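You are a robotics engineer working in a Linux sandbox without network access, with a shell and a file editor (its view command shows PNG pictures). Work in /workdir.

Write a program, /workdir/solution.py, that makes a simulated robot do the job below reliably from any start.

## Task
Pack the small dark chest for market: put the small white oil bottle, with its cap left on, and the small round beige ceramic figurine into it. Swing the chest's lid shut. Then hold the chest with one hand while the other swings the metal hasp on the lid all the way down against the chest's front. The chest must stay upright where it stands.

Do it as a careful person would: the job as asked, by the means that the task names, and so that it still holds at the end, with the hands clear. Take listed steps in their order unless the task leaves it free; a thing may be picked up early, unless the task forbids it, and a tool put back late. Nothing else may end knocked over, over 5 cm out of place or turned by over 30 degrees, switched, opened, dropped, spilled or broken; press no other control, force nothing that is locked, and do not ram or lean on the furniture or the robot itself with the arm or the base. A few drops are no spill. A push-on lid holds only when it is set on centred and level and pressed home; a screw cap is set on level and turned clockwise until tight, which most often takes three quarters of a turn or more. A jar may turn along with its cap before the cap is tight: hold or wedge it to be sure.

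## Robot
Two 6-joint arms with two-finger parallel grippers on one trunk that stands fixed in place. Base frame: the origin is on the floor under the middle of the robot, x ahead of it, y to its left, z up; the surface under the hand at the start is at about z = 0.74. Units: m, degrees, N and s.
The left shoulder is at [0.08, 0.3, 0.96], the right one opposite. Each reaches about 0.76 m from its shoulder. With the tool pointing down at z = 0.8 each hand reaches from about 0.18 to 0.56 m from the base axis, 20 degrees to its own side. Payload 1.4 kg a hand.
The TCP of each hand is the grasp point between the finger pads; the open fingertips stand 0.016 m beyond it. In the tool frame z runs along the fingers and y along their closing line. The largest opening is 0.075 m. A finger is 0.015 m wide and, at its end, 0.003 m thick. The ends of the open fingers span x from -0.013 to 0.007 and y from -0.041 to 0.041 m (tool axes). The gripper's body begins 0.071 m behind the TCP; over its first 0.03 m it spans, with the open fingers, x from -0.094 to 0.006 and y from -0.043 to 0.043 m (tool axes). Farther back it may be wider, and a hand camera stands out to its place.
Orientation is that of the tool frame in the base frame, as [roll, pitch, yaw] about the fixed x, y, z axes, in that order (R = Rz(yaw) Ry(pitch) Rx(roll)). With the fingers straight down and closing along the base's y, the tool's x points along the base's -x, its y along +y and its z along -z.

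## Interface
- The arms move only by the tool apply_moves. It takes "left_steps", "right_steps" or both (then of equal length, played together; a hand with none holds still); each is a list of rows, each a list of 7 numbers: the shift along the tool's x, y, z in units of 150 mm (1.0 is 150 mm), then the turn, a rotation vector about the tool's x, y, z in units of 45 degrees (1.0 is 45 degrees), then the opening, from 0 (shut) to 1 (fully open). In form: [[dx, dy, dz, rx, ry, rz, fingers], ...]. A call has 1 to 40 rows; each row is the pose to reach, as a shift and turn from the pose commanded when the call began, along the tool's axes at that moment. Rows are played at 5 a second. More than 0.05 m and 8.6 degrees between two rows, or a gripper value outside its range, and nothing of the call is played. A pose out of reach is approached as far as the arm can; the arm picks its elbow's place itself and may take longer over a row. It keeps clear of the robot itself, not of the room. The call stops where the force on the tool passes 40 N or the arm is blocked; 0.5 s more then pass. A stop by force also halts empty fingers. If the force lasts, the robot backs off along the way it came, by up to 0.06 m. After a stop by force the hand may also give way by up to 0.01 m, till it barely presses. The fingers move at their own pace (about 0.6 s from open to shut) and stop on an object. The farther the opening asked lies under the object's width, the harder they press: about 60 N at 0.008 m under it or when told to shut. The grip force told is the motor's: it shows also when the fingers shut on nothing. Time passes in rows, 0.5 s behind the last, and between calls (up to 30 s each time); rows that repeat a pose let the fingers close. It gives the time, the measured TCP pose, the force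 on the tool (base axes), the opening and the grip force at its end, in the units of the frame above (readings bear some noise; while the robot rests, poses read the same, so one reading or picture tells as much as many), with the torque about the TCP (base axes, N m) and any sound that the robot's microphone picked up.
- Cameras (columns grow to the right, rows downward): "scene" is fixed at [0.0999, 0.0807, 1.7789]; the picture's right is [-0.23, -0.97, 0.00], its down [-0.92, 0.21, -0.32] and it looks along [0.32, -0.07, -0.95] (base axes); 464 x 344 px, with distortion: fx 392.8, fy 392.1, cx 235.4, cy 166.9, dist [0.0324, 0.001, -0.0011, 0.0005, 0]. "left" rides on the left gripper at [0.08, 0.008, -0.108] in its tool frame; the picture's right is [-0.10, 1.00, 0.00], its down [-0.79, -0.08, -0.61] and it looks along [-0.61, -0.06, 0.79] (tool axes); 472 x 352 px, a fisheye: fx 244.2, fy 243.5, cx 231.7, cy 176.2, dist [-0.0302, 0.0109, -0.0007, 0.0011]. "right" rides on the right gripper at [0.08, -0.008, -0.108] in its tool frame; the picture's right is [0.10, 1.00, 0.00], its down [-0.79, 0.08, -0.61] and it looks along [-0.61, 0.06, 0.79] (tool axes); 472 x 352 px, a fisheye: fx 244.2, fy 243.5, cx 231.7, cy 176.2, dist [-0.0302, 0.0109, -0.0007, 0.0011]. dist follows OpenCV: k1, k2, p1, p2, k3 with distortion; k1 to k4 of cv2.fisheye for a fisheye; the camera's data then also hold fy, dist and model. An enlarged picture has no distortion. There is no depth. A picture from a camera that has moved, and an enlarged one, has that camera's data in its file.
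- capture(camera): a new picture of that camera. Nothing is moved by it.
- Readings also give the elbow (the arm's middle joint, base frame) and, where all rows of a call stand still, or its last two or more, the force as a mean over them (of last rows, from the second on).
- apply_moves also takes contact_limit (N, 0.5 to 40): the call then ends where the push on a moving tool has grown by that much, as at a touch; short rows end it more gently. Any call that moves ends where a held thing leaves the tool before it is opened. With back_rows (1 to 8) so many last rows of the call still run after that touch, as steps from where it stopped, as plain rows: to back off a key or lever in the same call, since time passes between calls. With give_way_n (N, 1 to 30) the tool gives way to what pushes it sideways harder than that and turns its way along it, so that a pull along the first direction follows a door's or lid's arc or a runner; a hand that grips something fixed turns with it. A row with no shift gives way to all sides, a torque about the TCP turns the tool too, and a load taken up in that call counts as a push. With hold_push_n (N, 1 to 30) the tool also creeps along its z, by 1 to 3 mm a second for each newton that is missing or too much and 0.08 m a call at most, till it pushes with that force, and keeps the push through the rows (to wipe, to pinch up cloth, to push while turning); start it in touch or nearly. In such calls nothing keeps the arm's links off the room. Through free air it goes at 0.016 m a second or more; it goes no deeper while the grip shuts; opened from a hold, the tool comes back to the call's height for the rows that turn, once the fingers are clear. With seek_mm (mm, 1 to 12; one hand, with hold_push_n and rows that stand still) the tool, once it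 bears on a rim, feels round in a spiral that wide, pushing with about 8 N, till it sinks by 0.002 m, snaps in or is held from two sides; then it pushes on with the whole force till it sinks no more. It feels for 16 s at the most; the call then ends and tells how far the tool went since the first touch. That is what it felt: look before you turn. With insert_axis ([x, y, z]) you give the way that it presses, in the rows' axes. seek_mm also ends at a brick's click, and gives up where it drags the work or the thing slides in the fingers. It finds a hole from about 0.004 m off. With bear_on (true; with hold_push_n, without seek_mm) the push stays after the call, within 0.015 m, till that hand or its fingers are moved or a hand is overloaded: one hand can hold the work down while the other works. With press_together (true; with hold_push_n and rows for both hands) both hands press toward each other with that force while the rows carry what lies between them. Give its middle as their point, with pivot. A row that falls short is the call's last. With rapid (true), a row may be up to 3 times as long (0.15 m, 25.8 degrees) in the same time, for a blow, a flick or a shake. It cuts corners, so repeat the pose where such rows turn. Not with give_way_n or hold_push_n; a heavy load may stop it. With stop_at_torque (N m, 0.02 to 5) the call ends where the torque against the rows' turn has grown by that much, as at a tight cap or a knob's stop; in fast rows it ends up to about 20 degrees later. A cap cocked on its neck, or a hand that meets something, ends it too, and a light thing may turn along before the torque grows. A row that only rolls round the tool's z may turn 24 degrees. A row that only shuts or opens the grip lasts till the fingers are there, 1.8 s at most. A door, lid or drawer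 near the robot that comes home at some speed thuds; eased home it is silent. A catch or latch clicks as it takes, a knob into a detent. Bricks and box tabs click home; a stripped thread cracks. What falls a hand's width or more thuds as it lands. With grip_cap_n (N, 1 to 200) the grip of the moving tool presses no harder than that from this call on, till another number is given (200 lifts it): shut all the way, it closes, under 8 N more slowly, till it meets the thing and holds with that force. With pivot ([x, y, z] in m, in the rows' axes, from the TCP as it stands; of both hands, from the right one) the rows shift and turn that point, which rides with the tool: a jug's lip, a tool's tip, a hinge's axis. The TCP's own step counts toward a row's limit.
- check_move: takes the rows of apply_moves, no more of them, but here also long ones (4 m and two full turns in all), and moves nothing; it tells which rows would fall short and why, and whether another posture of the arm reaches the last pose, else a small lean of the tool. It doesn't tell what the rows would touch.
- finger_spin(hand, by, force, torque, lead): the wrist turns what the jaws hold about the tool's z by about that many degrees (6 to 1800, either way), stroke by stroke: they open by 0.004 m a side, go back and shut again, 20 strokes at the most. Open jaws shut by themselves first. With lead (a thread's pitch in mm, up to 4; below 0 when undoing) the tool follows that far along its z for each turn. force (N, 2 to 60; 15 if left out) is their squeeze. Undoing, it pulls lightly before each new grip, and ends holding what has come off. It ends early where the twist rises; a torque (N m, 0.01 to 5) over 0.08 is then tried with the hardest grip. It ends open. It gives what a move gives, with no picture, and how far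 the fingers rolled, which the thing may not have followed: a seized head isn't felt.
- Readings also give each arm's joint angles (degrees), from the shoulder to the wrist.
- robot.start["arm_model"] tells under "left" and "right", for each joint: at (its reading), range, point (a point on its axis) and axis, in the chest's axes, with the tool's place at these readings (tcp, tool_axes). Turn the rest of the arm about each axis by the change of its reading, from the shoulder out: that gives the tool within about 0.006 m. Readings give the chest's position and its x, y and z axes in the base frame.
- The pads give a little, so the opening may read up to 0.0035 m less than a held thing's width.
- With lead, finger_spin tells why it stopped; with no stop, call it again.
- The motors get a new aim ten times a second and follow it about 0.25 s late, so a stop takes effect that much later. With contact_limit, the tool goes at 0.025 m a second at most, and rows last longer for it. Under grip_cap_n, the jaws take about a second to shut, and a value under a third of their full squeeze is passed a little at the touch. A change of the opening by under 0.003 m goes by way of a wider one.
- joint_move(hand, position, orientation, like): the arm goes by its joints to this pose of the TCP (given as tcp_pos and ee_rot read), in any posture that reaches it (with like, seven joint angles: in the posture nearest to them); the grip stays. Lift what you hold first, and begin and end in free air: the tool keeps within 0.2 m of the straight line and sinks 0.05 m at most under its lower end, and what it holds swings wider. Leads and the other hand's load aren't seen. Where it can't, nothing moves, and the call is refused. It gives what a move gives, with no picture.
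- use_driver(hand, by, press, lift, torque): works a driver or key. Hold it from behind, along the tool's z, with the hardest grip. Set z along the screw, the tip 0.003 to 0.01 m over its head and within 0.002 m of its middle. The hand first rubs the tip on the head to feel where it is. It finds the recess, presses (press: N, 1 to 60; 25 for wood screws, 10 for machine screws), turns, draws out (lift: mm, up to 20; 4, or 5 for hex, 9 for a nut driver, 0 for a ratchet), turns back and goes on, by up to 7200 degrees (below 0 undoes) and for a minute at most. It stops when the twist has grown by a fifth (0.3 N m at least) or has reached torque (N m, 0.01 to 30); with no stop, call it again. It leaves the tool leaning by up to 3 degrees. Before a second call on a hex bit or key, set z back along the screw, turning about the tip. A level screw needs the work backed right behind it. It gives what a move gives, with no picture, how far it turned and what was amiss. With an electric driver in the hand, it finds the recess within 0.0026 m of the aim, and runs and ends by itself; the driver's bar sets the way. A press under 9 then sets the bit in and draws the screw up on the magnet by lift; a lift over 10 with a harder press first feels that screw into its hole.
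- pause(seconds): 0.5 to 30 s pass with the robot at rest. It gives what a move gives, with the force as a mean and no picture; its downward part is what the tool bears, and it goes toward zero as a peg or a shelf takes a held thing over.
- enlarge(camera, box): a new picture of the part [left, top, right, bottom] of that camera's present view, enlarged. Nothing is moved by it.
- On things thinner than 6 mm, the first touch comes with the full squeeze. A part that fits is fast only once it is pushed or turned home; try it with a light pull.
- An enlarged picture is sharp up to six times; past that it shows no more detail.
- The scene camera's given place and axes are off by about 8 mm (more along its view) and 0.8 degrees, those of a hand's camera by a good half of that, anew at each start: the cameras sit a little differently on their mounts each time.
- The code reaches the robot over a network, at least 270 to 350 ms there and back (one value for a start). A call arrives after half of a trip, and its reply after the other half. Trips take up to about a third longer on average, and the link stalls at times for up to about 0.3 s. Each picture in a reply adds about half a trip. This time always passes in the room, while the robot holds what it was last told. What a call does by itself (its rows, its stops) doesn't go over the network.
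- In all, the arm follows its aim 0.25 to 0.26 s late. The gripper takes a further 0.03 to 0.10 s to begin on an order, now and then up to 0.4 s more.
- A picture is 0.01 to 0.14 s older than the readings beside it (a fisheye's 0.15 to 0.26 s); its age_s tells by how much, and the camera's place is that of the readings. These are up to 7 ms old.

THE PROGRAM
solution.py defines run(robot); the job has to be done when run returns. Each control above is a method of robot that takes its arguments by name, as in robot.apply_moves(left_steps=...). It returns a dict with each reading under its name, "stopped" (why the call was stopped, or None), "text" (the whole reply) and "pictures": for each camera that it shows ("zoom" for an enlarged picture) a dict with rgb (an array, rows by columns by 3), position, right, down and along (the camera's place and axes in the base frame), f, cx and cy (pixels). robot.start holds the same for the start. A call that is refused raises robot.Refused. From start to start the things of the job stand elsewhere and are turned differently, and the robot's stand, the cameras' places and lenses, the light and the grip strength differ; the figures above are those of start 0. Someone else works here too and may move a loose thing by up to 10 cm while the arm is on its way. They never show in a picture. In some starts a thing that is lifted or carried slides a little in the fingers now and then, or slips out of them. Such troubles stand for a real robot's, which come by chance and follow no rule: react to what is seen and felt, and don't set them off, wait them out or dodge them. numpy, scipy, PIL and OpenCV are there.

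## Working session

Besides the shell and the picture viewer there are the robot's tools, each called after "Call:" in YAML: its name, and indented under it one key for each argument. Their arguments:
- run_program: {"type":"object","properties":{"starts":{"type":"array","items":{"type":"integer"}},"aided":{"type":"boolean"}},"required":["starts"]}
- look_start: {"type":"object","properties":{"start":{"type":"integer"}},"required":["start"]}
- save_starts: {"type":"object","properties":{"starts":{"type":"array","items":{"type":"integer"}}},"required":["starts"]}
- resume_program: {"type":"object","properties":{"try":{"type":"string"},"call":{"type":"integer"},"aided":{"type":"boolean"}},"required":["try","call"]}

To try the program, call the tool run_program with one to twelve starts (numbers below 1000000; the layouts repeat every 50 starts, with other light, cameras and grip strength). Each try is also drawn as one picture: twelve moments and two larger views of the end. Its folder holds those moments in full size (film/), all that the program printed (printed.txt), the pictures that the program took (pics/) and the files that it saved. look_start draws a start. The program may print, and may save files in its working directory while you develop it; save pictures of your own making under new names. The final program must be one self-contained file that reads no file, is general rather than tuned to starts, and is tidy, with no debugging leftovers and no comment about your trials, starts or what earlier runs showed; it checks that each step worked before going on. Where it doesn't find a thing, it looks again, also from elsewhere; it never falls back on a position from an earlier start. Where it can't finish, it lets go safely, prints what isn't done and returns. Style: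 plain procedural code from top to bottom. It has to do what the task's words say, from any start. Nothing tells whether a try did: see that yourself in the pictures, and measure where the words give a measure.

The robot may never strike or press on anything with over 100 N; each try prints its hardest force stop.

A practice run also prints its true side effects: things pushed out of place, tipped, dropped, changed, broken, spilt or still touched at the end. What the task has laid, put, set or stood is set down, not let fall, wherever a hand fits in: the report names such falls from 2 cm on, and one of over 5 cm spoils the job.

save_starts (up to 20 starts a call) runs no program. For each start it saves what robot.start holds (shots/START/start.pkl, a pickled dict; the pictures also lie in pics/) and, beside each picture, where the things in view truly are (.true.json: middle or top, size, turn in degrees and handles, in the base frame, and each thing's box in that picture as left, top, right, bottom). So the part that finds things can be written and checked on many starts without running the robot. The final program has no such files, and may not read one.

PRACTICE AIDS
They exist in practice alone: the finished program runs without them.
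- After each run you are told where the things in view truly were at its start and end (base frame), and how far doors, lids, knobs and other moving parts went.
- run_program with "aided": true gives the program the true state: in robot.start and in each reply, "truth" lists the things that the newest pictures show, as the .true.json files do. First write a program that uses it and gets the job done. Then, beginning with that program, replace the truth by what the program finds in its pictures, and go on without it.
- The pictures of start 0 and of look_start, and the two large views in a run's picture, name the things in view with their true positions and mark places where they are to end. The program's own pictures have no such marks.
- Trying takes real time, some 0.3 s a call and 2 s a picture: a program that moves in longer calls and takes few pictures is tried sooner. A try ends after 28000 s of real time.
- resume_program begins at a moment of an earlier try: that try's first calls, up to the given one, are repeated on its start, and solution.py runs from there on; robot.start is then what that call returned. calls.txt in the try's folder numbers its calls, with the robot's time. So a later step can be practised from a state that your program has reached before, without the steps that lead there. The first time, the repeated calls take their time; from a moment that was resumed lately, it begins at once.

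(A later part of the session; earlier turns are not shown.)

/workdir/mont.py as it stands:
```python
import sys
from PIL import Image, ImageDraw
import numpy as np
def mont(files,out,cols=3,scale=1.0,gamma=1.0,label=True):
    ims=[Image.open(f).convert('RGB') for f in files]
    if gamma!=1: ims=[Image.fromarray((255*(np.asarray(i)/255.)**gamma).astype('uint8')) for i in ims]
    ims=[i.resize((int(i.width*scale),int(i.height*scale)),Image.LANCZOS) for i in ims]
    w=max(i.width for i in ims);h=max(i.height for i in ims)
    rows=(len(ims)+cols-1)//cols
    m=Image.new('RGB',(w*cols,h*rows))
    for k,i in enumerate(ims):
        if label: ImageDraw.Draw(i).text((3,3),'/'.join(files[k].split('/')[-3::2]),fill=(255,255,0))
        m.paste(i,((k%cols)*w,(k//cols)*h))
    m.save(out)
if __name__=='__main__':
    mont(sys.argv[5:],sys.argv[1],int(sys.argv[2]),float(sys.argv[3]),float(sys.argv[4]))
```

View /tmp/a.png

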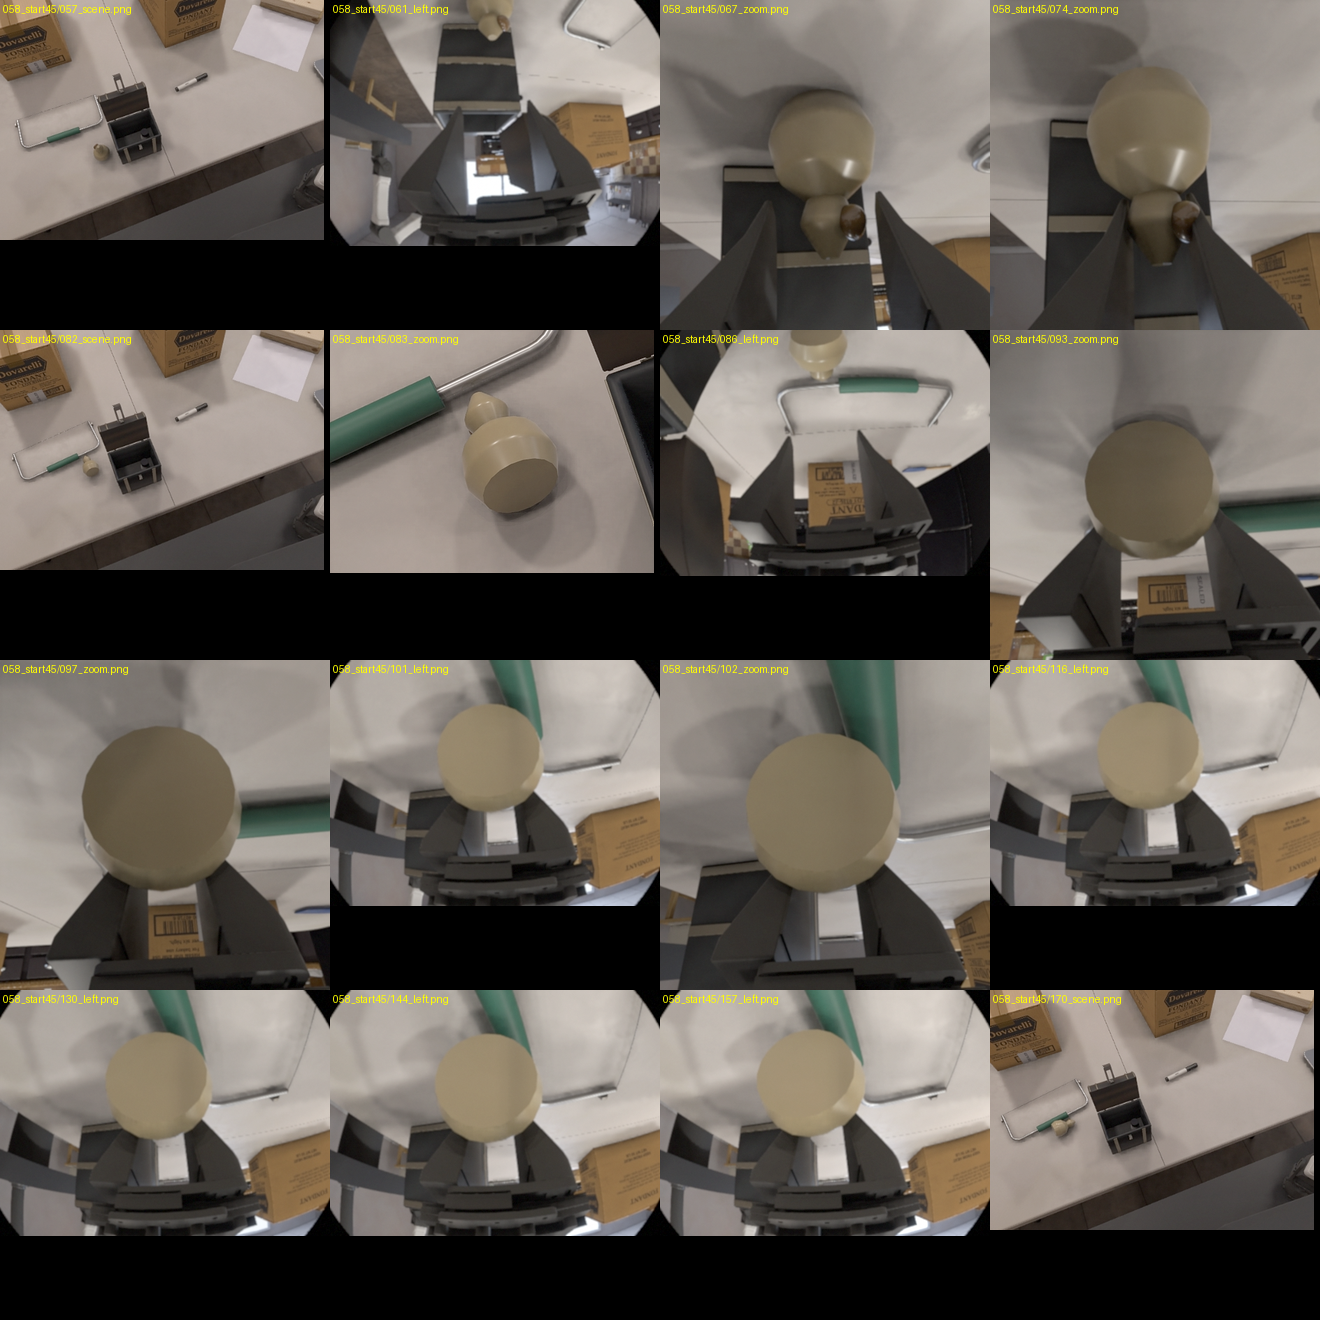

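```bash
cd /workdir && P=runs/058_start45/pics; python3 mont.py /tmp/a.png 4 0.7 0.7 $P/171_zoom.png $P/173_left.png $P/181_scene.png $P/182_zoom.png $P/196_left.png $P/208_scene.png $P/209_zoom.png $P/227_left.png $P/239_scene.png $P/240_zoom.png $P/247_zoom.png $P/253_zoom.png $P/258_scene.png $P/275_left.png $P/284_scene.png $P/327_zoom.png; cat dev/p4_look.py
```

```text
# ---------------------------------------------------------------- looking

def as_truly_taken(rig, camera, picture, reading):
    """A picture whose camera was placed by this reading, with that camera put where it now truly is."""
    if camera == "scene":
        return taken_from(picture, chain(rig.mount[camera], camera_frame(picture)))
    in_tool = chain(rig.mount[camera], seen_from(read_pose(reading, camera), camera_frame(picture)))
    return taken_from(picture, chain(true_pose(rig, camera), in_tool))


def whole_view(rig, camera):
    return as_truly_taken(rig, camera, rig.robot.capture(camera=camera)["pictures"][camera], rig.reading)


def close_view(rig, camera, centre, radius):
    lens = as_truly_taken(rig, camera, rig.robot.start["pictures"][camera], rig.robot.start)
    size = np.array(lens["rgb"].shape[1::-1])
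    half = min(lens["f"] * np.arctan2(radius, np.linalg.norm(centre - lens["position"])), size[1] / 2 - 1)
    middle = np.clip(project(lens, centre), half, size - half)
    box = [int(edge) for edge in (*(middle - half), *(middle + half))]
    return as_truly_taken(rig, camera, rig.robot.enlarge(camera=camera, box=box)["pictures"]["zoom"], rig.reading)


def behind_hand(rig, camera, picture, also=()):
    """What a hand itself hides from its camera."""
    if camera == "scene":
        return cover(picture, [], 0)
    opening = rig.reading[camera + "_opening"]
    parts = [finger_points(opening, 1), finger_points(opening, -1), palm_points(), *also]
    return cover(picture, [out_of(true_pose(rig, camera), part) for part in parts], 0.8)


def calibrate(rig, hand):
    """Find how the hand's camera sits on its mount from where it sees the open fingers against the table."""
    side, best = SIDE[hand], 0.0
    outline = finger_outline(FULL_OPENING)
    for place in (None, (-0.02, 0.24 * side, 0.22), (0.0, 0.3 * side, 0.2), (-0.04, 0.17 * side, 0.22)):
        if place is None:
            picture, tool = rig.robot.start["pictures"][hand], read_pose(rig.robot.start, hand)
        else:
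            view = within_reach(rig, hand, chain(rig.chest, (np.array(place), aim(10 * side, 5))))
            move(rig, {hand: route(rig, hand, view, 0.22)})
            picture, tool = rig.robot.capture(camera=hand)["pictures"][hand], read_pose(rig.reading, hand)
        image = lightness(picture)
        _, pose, _ = search(picture, image, lambda eye: outline, [tool], 24, 2)[0]
        pose = shifted(tool, out_of(pose, [0, 0, -0.02]) - out_of(tool, [0, 0, -0.02]))
        for reach in (10, 4):
            pose, share, _ = fit(picture, image, lambda eye: outline, pose, tool, picture["position"], 0.005, 0.4, reach)
        note('mount', hand, seen_from(pose, tool)[0] * 1000, share)  # DEV
        if share > best:
            best, rig.mount[hand] = share, seen_from(pose, tool)
        if best > 0.88:
            break
    rest(rig, hand)
    if best < 0.6:
        raise Setback(f"the {hand} camera does not make out its fingers")


def look_around(rig, look, views):
    """What look finds with the scene camera or, while it gives None, with a hand's camera from one of these (hand, pose) views."""
    found = look("scene")
    for hand, view in views:
        view = within_reach(rig, hand, view)
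        if found is None and strain(rig, hand, view) < 0.5:
            move(rig, {hand: route(rig, hand, view, 0.22)})
            if rig.chest:
                sight_chest(rig, hand)
            found = look(hand)
            rest(rig, hand)
    return found


def overlooks():
    """Views from high over the table's near edge, clear of the chest wherever it stands."""
    return [(hand, (np.array([x, y * side, TABLE + 0.31]), aim(-turn_in * side, 38)))
            for x, y, turn_in in ((0.32, 0.24, 48), (0.33, 0.08, 15)) for hand, side in SIDE.items()]


def correct_hand(rig, hand, tool):
    """Note that the hand truly is at this pose."""
    read = read_pose(rig.reading, hand)
    rig.drift[hand] = tool[0] - read[0], read[1].T @ tool[1]


def locate_chest(rig, camera):
    """Locate the chest and its lid with one camera: near where it was last seen, else anywhere ahead. Gives None if that fails.

    The chest stands level on the table, so how far it seems not to is put down to the camera's mount or the hand's readings.
    """
    def ranked_fits(picture, guesses, lids, span, stride):
        image, hidden, fits = lightness(picture), behind_hand(rig, camera, picture), []
        spreads = (0.02, 0.02, 0.015), (0.8, 0.8, 10) if camera == "scene" else (4, 4, 10)
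        for lid in lids:
            outline = partial(chest_outline, lid=lid)
            for _, pose, guess in search(picture, image, outline, guesses, span, stride, hidden)[:4]:
                pose = stood_like(picture, pose, guess, [0, 0, 0.1])
                fits.append((*fit(picture, image, outline, pose, pose, pose[0], *spreads, 2 * stride, hidden), lid))
        note('lids', [(f[3], f[1], f[2]) for f in fits[::max(1, len(fits) // len(lids))]])  # DEV
        return sorted(fits, key=lambda result: -result[1] * result[2] * (1.15 if result[3] == rig.lid else 1)) + [(guesses[0], 0, 0, 0)]

    for anywhere in (not rig.chest, True):
        guess = rig.chest
        if anywhere:
            picture = whole_view(rig, camera)
            guesses = [(AHEAD[0] + [x, y, 0], yaw(angle)) for x in (-0.1, 0.1) for y in (-0.2, 0.0, 0.2) for angle in range(-60, 61, 10)]
            guess = levelled(ranked_fits(picture, guesses, {rig.lid, LID_OPEN}, int(0.12 * picture["f"]), 2)[0][0])
        picture = close_view(rig, camera, out_of(guess, [0.02, 0, 0.1]), 0.15)
        (seen, share, hits, lid), *others = ranked_fits(picture, [guess], (LID_OPEN, 90, 80, 70, 0), 24, 4)
        lid_is_clear = all(share * hits > 1.15 * other[1] * other[2] for other in others if bool(other[3]) != bool(lid))
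        note(camera + ' chest', seen[0] * 1000, heading_of(seen[1][:, 0]), share, hits, lid)  # DEV
        show(picture, partial(chest_outline, lid=lid), seen, behind_hand(rig, camera, picture))  # DEV
        if share > 0.62 and hits > 40 and lid_is_clear:
            if camera == "scene":
                rig.chest, rig.mount[camera] = levelled(seen), chain(levelled(seen), seen_from(seen, rig.mount[camera]))
            else:
                rig.chest = rig.chest or levelled(turned(seen, turn_between(seen[1][:, 2], UP), picture["position"]))
                correct_hand(rig, camera, chain(rig.chest, seen_from(seen, true_pose(rig, camera))))
            rig.lid = lid
            return rig.chest
    return None


def find_chest(rig):
    if not look_around(rig, partial(locate_chest, rig), overlooks()):
        raise Setback("the chest is not to be seen")


def hasp_looks_down(rig, camera):
    """Whether no other angle of the hasp fits a camera's picture better than flat against the front; None if it cannot tell."""
    if not locate_chest(rig, camera):
        return None
    picture = close_view(rig, camera, out_of(rig.chest, [-DEPTH - 0.01, 0, 0.125]), 0.06)
    behind, _, above = into(rig.chest, picture["position"]) - [-DEPTH, 0, RIM]
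    if behind > 0.2 * above:
        return None
    image, hidden, angles = lightness(picture), behind_hand(rig, camera, picture), np.arange(0, HASP_OPEN + 1, 1.5)
    poses = [chain(rig.chest, hasp_frame(rig.lid, angle)) for angle in angles]
    found = [search(picture, np.dstack([image, -image]), hasp_outline, [pose], 2, 2, hidden) for pose in poses]
    scores = np.array([best[0][0] if best else 0.0 for best in found])
    note('hasp', camera, angles[np.argmax(scores)], np.array(scores[:12]), max(scores[12:]))  # DEV
    show(picture, hasp_outline, poses[np.argmax(scores)], hidden)  # DEV
    return rig.lid == 0 and scores[angles < HASP_DOWN].max() > scores.max() - 0.3


def sight_chest(rig, hand):
    """Correct the hand's readings by where its camera sees the chest. Tells whether it did see it."""
    tool = true_pose(rig, hand)
    outside = abs(into(rig.chest, out_of(tool, CAMERA_IN_TOOL)) - RIM / 2 * UP) - [DEPTH, WIDTH, RIM / 2]
    if np.linalg.norm(np.maximum(outside, 0)) < NEAREST_VIEW:
        return False
    outline, picture = partial(chest_outline, lid=rig.lid), whole_view(rig, hand)
    load = [out_of(rig.load.pose, part) for part in thing_parts(rig.load.thing)] if rig.load and rig.load.hand == hand else []
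    image, hidden, eye = lightness(picture), behind_hand(rig, hand, picture, load), picture["position"]
    guesses = [turned(rig.chest, roll * unit(rig.chest[0] + 0.1 * UP - eye), eye) for roll in (-4, 0, 4)]
    poses = [rig.chest] + [pose for _, pose, _ in search(picture, image, outline, guesses, 66, 3, hidden)]
    fits = [fit(picture, image, outline, pose, rig.chest, tool[0], 0.012, 4, 8, hidden) for pose in poses]
    pose, share, hits = max(fits, key=lambda result: result[1] * result[2])
    tool = chain(rig.chest, seen_from(pose, tool))
    distance, angle = apart(read_pose(rig.reading, hand), tool)
    note('sight chest', hand, (tool[0] - true_pose(rig, hand)[0]) * 1000, turn_of(tool[1] @ true_pose(rig, hand)[1].T), share, hits)  # DEV
    show(picture, outline, pose, hidden)  # DEV
    if share < 0.4 + np.dot(apart(true_pose(rig, hand), tool), (2, 0.012)) or hits < 22 or distance > 0.08 or angle > 20:
        return False
    correct_hand(rig, hand, tool)
    return True


def must_sight_chest(rig, hand):
    """Sight the chest, if need be from further back and with the camera looking lower."""
    tool = true_pose(rig, hand)
    for back in (0.0, 0.03, 0.06):
        if back:
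            move(rig, {hand: [within_reach(rig, hand, chain(tool, (-back * UP, turn([0, 300 * back, 0]))))]}, CARRY)
        if sight_chest(rig, hand):
            return
    raise Setback(f"the {hand} camera does not see the chest where it should be")


def settle(rig, hand, pose, step=CARRY, tolerance=0.004):
    """Go to a pose near the chest, and correct it for as long as the hand's camera finds the hand well off."""
    for _ in range(3):
        go(rig, hand, [pose], step, tolerance)
        sight_chest(rig, hand)
        if apart(true_pose(rig, hand), pose)[0] < tolerance + 0.003:
            return


def through_opening(rig, picture):
    """True where the picture looks into the open chest."""
    rim = [(x, y, RIM) for x in np.linspace(-1, 1, 5) * (DEPTH - WALL - 0.002) for y in np.linspace(-1, 1, 5) * (WIDTH - WALL - 0.002)]
    return cover(picture, [out_of(rig.chest, rim)], 0) & ~cover(picture, [out_of(rig.chest, chest_parts(rig.lid)[1])], 0)


def sight_thing(rig, camera, thing, guesses, leeway, depth_spread, turn_spread, inside=False, least_share=LIKELY_SHARE):
    """The thing's pose in a close view, within about leeway of one of the guesses, or None if it is not there.

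    Inside the chest, only what shows through its opening counts.
    """
    outline, middle = partial(thing_outline, thing=thing), [0, 0, thing.height / 2]
    centre = np.mean([out_of(guess, middle) for guess in guesses], 0)
    picture = close_view(rig, camera, centre, 0.055 + leeway)
    image, hidden = contrasts(picture, thing), behind_hand(rig, camera, picture)
    if inside:
        hidden |= ~through_opening(rig, picture)
    span = int(leeway * picture["f"] / np.linalg.norm(centre - picture["position"]))
    fits = []
    for _, pose, guess in [(0, guesses[0], guesses[0])] + search(picture, image, outline, guesses, span, 3, hidden)[:4]:
        for reach in (12, 5):
            pose, share, hits = fit(picture, image, outline, pose, guess, out_of(guess, middle),
                                    (leeway, leeway, depth_spread), turn_spread, reach, hidden)
        fits.append((pose, share, hits))
    pose, share, hits = max(fits, key=lambda result: result[1] * result[2])
    note('sight', thing.name, camera, (pose[0] * 1000, pose[1][:, 2]), share, hits, 'inside' if inside else '')  # DEV
    show(picture, outline, pose, hidden)  # DEV
    return pose if share > least_share and hits > (18 if inside else 28) else None


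def above_table(thing, pose):
    """The shift by which a thing at this pose would hover over the table."""
    return (out_of(pose, np.vstack(thing_parts(thing)))[:, 2].min() - TABLE) * UP


def resting_poses(thing, mark_at):
    """The ways in which the thing can rest, upright first; mark_at tells where its coloured mark is if that is at a given height."""
    lying = [yaw(angle) @ turn([0, tilt, 0]) for tilt in thing.lying for angle in range(0, 360, 20)]
    poses = [(TABLE * UP - thing.mark[1] * axes[:, 2], axes) for axes in [np.eye(3)] + lying]
    return [shifted(pose, mark_at(-above_table(thing, pose)[2]) - TABLE * UP) for pose in poses]


def is_upright(pose):
    return pose[1][2, 2] > 0.7


def at_rest(thing, pose):
    """The pose, turned about the place of the grip until the thing stands upright or lies with its own x pointing down."""
    tilt = min(thing.lying, key=lambda tilt: abs(np.cos(np.radians(tilt)) - pose[1][2, 2]))
    axes = np.eye(3) if is_upright(pose) else yaw(heading_of(pose[1][:, 2])) @ turn([0, tilt, 0])
    return out_of(pose, thing.grip_height * UP) - thing.grip_height * axes[:, 2], axes


def is_inside(rig, thing, pose):
    return bool(np.all(abs(into(rig.chest, out_of(pose, thing.height / 2 * UP))[:2]) < [DEPTH + 0.008, WIDTH + 0.008]))


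def look_where_put(rig, camera, thing):
    """The thing's pose if one camera sees it standing where it was let go in the chest, or None."""
    spot = out_of(rig.seen[thing.name][1], thing.height / 2 * UP)
    return sight_thing(rig, camera, thing, [(np.array([*spot[:2], TABLE + FLOOR]), np.eye(3))], 0.015, 0.003, 3, inside=True)


def look_inside(rig, camera, thing):
    """The thing's pose anywhere in the open chest as one camera sees it, or None."""
    guesses = resting_poses(thing, lambda height: out_of(rig.chest, [0, 0, FLOOR + height]))
    pose = sight_thing(rig, camera, thing, guesses[:1], 0.05, 0.003, 3, inside=True, least_share=SURE_SHARE)
    return pose or sight_thing(rig, camera, thing, guesses[1:], 0.05, 0.005, (5, 5, 8), inside=True, least_share=SURE_SHARE)


def look_for(rig, camera, thing):
    """The thing's pose on the table as one camera sees it, or None."""
    picture = whole_view(rig, camera)
    distance = np.linalg.norm(into(rig.chest, picture["position"]) - thing.mark[1] * UP)
    on_chest = cover(picture, [out_of(rig.chest, part) for part in chest_parts(rig.lid)], 0)
    checked = 0
    for pixel in spots(unlike(picture, thing), thing.mark[0] * picture["f"] / distance):
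        guesses = resting_poses(thing, lambda height: at_height(picture, sight_line(picture, pixel), TABLE + height))
        on_table = 0.2 < guesses[0][0][0] < 0.8 and apart(guesses[0], rig.chest)[0] < 0.45
        if on_table and not on_chest[pixel[1], pixel[0]] and checked < 6:
            checked += 1
            pose = sight_thing(rig, camera, thing, guesses, 0.02, 0.012, (1, 1, 8), least_share=SURE_SHARE)
            if pose and not is_inside(rig, thing, pose):
                return at_rest(thing, shifted(pose, -above_table(thing, pose)))
    return None


def find_thing(rig, thing):
    """Look for the thing with the scene camera, then with the hands' cameras from a few places; once lifted, it may be in the chest."""
    was_put_in = thing.name in rig.seen and is_inside(rig, *rig.seen[thing.name])

    def look(camera):
        pose = look_for(rig, camera, thing)
        return look_inside(rig, camera, thing) if pose is None and thing.name in rig.lifted else pose

    views = [(hand, chain(rig.chest, (np.array([x, y * side, 0.22]), aim(-turn_in * side, 0))))
             for x, y, turn_in in ((-0.01, 0.0, 80), (-0.1, 0.17, 0), (0.0, 0.26, 0)) for hand, side in SIDE.items()]
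    pose = look_around(rig, partial(look_where_put, rig, thing=thing), views[:2]) if was_put_in else None
    pose = pose or look_around(rig, look, views)
    if pose:
        rig.seen[thing.name] = thing, pose
        rig.first_seen.setdefault(thing.name, pose[0])
    elif was_put_in:
        print(f"the {thing.name} was let go in the chest and is nowhere outside it, but the walls hide it")
    else:
        raise Setback(f"the {thing.name} is not to be seen")
    return rig.seen[thing.name][1]
```

View /tmp/a.png

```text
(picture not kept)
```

```bash
cd /workdir && cat dev/p1_geometry.py dev/tail.py
```

```text
"""Pack the oil bottle and the figurine into the chest, ease the lid shut, hold the chest and swing the hasp down.

Lengths are in metres and angles in degrees. A pose is a pair (position, rotation matrix).
The chest's frame has its origin under the middle of the box, x towards its back, y to its left and z up.
"""
import re
from contextlib import suppress
from functools import partial
from itertools import product
from types import SimpleNamespace

import cv2
import numpy as np
from scipy.spatial.transform import Rotation

SIDE = {"left": 1, "right": -1}
TABLE = 0.74
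FULL_OPENING = 0.075
ATTEMPTS = 10
UP = np.array([0.0, 0.0, 1.0])
AHEAD = np.array([0.48, 0.0, TABLE]), np.eye(3)  # The middle of what both arms reach: the search for the chest begins there.

# An arm: its links, the limits of its six joints, and how far each joint trails its command through friction.
ARM_BASE, SHOULDER, LINKS = np.array([0.06, 0.3, 0.9602]), 0.02, np.array([0.2639, 0.2523, 0.0741])
WRIST_IN_TOOL = np.array([-0.044, 0.0, -0.166])
LOWEST, HIGHEST = np.array([-145, -48, 12, -72, -86, -116]), np.array([145, 115, 159, 100, 86, 116])
TRAIL = np.array([0.17, 0.5, 0.48, 0.38, 0.32, 0.27])

# Room to keep: the elbow stays bent, the hand's camera clear of the robot's body and the hand clear of its own shoulder.
LEAST_BEND, BODY_FRONT, BODY_TOP, SHOULDER_ROOM = 22, 0.2, 0.89, 0.23
CAMERA_IN_TOOL = np.array([0.08, 0.0, -0.108])

# Paces, as the way that a hand goes in one row.
FAST, CARRY, SLOW, CREEP = 0.03, 0.018, 0.006, 0.001

# A hand: where the pads take a thing, the fingertip's leading corner, and how much wider than a thing the fingers open.
PADS, TIP = np.array([-0.003, 0.0, 0.005]), np.array([-0.004, 0.0, 0.016])
CLEARANCE, RELEASE, GRIP_FORCE = 0.026, 0.007, 30
HOLD_OPENING, HOLD_FORCE = 0.06, 10
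DRAW_OUT = 0.1  # How far from its grip a hand begins to close in on a thing, and how far it draws one out from under the lid.

# Looking: how near the chest a hand's camera still shows it whole, and how much of a thing's outline must be found.
NEAREST_VIEW, LIKELY_SHARE, SURE_SHARE = 0.045, 0.48, 0.55

# The chest: half depth, half width, height of the rim, and the lid's section as (from the hinge, above its underside).
DEPTH, WIDTH, RIM, WALL, FLOOR = 0.05, 0.07, 0.135, 0.007, 0.007
HINGE, LID_OPEN = np.array([0.0515, 0.0, 0.1357]), 100.0
LID_ANGLES = np.arange(100.0, 54, -5)
LID_SECTION = [(0.0, 0.0), (0.003, 0.019), (0.0097, 0.031), (0.021, 0.039), (0.035, 0.0438), (0.05, 0.045),
               (0.065, 0.0438), (0.079, 0.039), (0.0903, 0.031), (0.097, 0.019), (0.1, 0.0)]
HASP_OPEN, HASP_DOWN, HASP_LENGTH, HASP_LIP, HASP_HALF_WIDTH = 120.0, 4.0, 0.048, 0.012, 0.011

# The two things are round: each is two convex parts, given as rings of (radius, height).
# Each is gripped near its top and goes into its own part of the chest.
BOTTLE = SimpleNamespace(name="bottle", radius=0.015, height=0.086, grip_height=0.078, grip_width=0.024, warmth=-30,
                         shade=2.0, creases=[(0.0115, 0.0655, -1), (0.0118, 0.0855, 1)],
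                         mark=(0.014, 0.078), lying=(90,), most_lean=12, spot=np.array([0.016, -0.039]),
                         rings=[[(0.0137, 0.0), (0.015, 0.002), (0.015, 0.0513), (0.0076, 0.0655)],
                                [(0.0115, 0.0655), (0.012, 0.07), (0.012, 0.085), (0.011, 0.086)]])
FIGURINE = SimpleNamespace(name="figurine", radius=0.0275, height=0.075, grip_height=0.058, grip_width=0.027, warmth=14,
                           shade=0.7, creases=[],
                           mark=(0.026, 0.025), lying=(102, 112), most_lean=20, spot=np.array([0.006, 0.012]),
                           rings=[[(0.022, 0.0), (0.0275, 0.015), (0.0235, 0.0338), (0.0093, 0.0472)],
                                  [(0.0093, 0.0472), (0.0138, 0.0584), (0.0041, 0.075)]])


# ---------------------------------------------------------------- geometry

def turn(vector):
    """Rotation matrix of a rotation vector in degrees."""
    return Rotation.from_rotvec(np.array(vector, float), degrees=True).as_matrix()


def turn_of(matrix):
    return Rotation.from_matrix(matrix).as_rotvec(degrees=True)


def yaw(angle):
    return turn([0, 0, angle])


def heading_of(vector):
    return np.degrees(np.arctan2(vector[1], vector[0]))


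def unit(vectors):
    return vectors / (np.linalg.norm(vectors, axis=-1, keepdims=True) + 1e-12)


def aim(heading, tilt, roll=0.0):
    """Tool axes with the fingers raised by tilt from straight down towards the heading."""
    return yaw(heading) @ turn([0, -tilt, 0]) @ np.diag([-1.0, 1.0, -1.0]) @ yaw(roll)


def out_of(frame, points):
    """Points given in a frame, in the axes that the frame itself is given in."""
    return np.asarray(points, float) @ frame[1].T + frame[0]


def into(frame, points):
    return (np.asarray(points, float) - frame[0]) @ frame[1]


def chain(frame, pose):
    return out_of(frame, pose[0]), frame[1] @ pose[1]


def seen_from(frame, pose):
    return into(frame, pose[0]), frame[1].T @ pose[1]


def shifted(pose, shift):
    return pose[0] + shift, pose[1]


def turned(pose, vector, pivot):
    swing = turn(vector)
    return pivot + swing @ (pose[0] - pivot), swing @ pose[1]


def levelled(pose):
    """The pose, stood level on the table."""
    return np.array([*pose[0][:2], TABLE]), yaw(heading_of(pose[1][:, 0]))


def apart(first, second):
    """Distance and angle between two poses."""
    return np.linalg.norm(second[0] - first[0]), np.linalg.norm(turn_of(first[1].T @ second[1]))


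def turn_between(first, second):
    """The shortest turn that takes one direction to another."""
    axis = np.cross(first, second)
    return unit(axis) * np.degrees(np.arctan2(np.linalg.norm(axis), np.dot(first, second)))


def lid_frame(angle):
    """The lid in the chest's frame: x towards its hinge, z out of its dome."""
    return turned((np.array([DEPTH, 0.0, RIM + 0.001]), np.eye(3)), [0, angle, 0], HINGE)


def hasp_frame(lid, angle):
    """The hasp in the chest's frame: it hangs along -z from its pivot, and its lip stands out along -x."""
    return out_of(lid_frame(lid), [-2 * DEPTH - 0.004, 0, 0.009]), turn([0, lid + angle, 0])


def finger_section(z):
    """Where a finger's slanted edge lies along the tool's x, and how thick the finger is, at this place along its z."""
    edge = np.interp(z, [-0.052, -0.048, -0.042, -0.03, -0.012, 0.016], [-0.094, -0.075, -0.062, -0.047, -0.031, -0.007])
    return edge, np.interp(z, [-0.052, -0.012, 0.016], [0.024, 0.008, 0.003])


def finger_points(opening, side, step=0.004):
    """Points on the surface of one finger, in the tool's frame."""
    points = []
    for z in np.arange(0.016, -0.0761, -step):
        edge, thickness = finger_section(z)
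        points += [(x, side * (opening / 2 + thickness), z) for x in np.linspace(edge, 0.006, 6)]
        points += [(x, side * opening / 2, z) for x in (edge, 0.006)]
    return np.array(points)


def palm_points():
    """Points on the gripper's body and the wrist, in the tool's frame."""
    plate = [(x, y, z) for x in np.linspace(-0.094, 0.006, 6) for y in np.linspace(-0.043, 0.043, 5) for z in (-0.071, -0.095)]
    motor = [(-0.044 + 0.032 * np.cos(a), 0.032 * np.sin(a), z) for a in np.radians(range(0, 360, 45)) for z in (-0.12, -0.15, -0.18)]
    return np.array(plate + motor)


import pickle, time
DEV = SimpleNamespace(n=0, shown=0, log=[], state=None, t=0.0)
def fmt(a):
    if isinstance(a, (tuple, list)): return '(' + ' '.join(fmt(x) for x in a) + ')'
    if isinstance(a, np.ndarray): return '[' + ' '.join(('%.1f' if abs(a).max() > 2 else '%.3f') % x for x in a.ravel()) + ']'
    if isinstance(a, (float, np.floating)): return '%.3g' % a
    return str(a)
HALT = None
class Halt(Exception): pass
def halt(name):
    if name == HALT: raise Halt
def note(*a):
    open('notes.txt', 'a').write('%d t%.0f ' % (DEV.n, DEV.t) + ' '.join(fmt(x) for x in a) + '\n')
def show(pic, outline, pose, hidden):
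    im = (255 * (pic['rgb'] / 255.) ** .65).astype('uint8')
    if hidden is not None: im[hidden, 0] = np.minimum(255, im[hidden, 0].astype(int) + 30)
    if pose is not None:
        for p in draw_outline(pic, outline, pose, hidden)[1]: cv2.circle(im, tuple(np.round(p * 8).astype(int)), 7, (0, 255, 0), -1, cv2.LINE_AA, 3)
    cv2.putText(im, str(DEV.n), (4, 20), 0, .7, (255, 255, 0), 2)
    cv2.imwrite('v%03d.jpg' % DEV.n, im[..., ::-1])
_sight_thing = sight_thing
def sight_thing(rig, *a, **k):
    pickle.dump((DEV.n + 1, a, k), open('sights.pkl', 'ab'))
    return _sight_thing(rig, *a, **k)
class watched:
    def __init__(s, robot):
        s.rb = robot; s.start = robot.start; s.Refused = robot.Refused; s.rig = None; s.T = {}; s.last = {}
        s.keep('start', {}, robot.start)
    def keep(s, name, k, r):
        state = None if s.rig is None else {a: b for a, b in vars(s.rig).items() if a not in ('robot', 'reading')}
        pickle.dump((DEV.n, name, k, dict(r, pictures={}) if name == 'apply_moves' else r, state), open('log.pkl', 'ab'))
        DEV.t = r.get('time', DEV.t)
        for l in r.get('text', '').split('\n'):
            if 'heard' in l or 'out of reach' in l: note('SOUND', l[:250])
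        if r.get('stopped'): note('STOP', r['stopped'])
        s.T.update({t['name']: t for t in r.get('truth', [])})
        if 'small dark chest' in s.T:
            c = s.T['small dark chest']; R = yaw(c['yaw'] + 90); C = (np.array([*c['centre'][:2], TABLE]) + R @ [0.006, 0, 0], R)
            now = {'chest': '%s yaw %s tilt %s' % (fmt(C[0] * 1000), c['yaw'] + 90, c['tilt'])}
            for n, key in (('small oil bottle', 'bottle'), ('cream hen figurine', 'fig')):
                if n in s.T: now[key] = '%s tilt %s' % (fmt(into(C, s.T[n]['centre']) * 1000), s.T[n]['tilt'])
            for n in ('chest lid', 'chest hasp'):
                if n in s.T: now[n[6:]] = str(s.T[n]['now'])
            new = {a: b for a, b in now.items() if s.last.get(a) != b}; s.last = now
            if new: note('      TRUTH', *[a + ' ' + b for a, b in new.items()])
    def __getattr__(s, name):
        def call(**k):
            r = getattr(s.rb, name)(**k); DEV.n += 1; s.keep(name, k, r)
            return r
        return call
def finish(rig, first, retry=True):
    steps = [("packing the bottle", pack, (BOTTLE,)), ("packing the figurine", pack, (FIGURINE,)), ("shutting the lid", shut_lid, ()), ("swinging the hasp down", swing_hasp, ())]
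    for name, step, arguments in steps[first:]:
        note('=====', name)
        for attempt in range(ATTEMPTS):
            try:
                if attempt or retry: retry = False; back_off(rig)
                step(rig, *arguments)
                break
            except (Setback, rig.robot.Refused) as setback:
                print(f"{name}: {setback}"); note('!!!!!', name, str(setback))
        else:
            give_up(rig); print('Not done'); return
    print('Done.')
```

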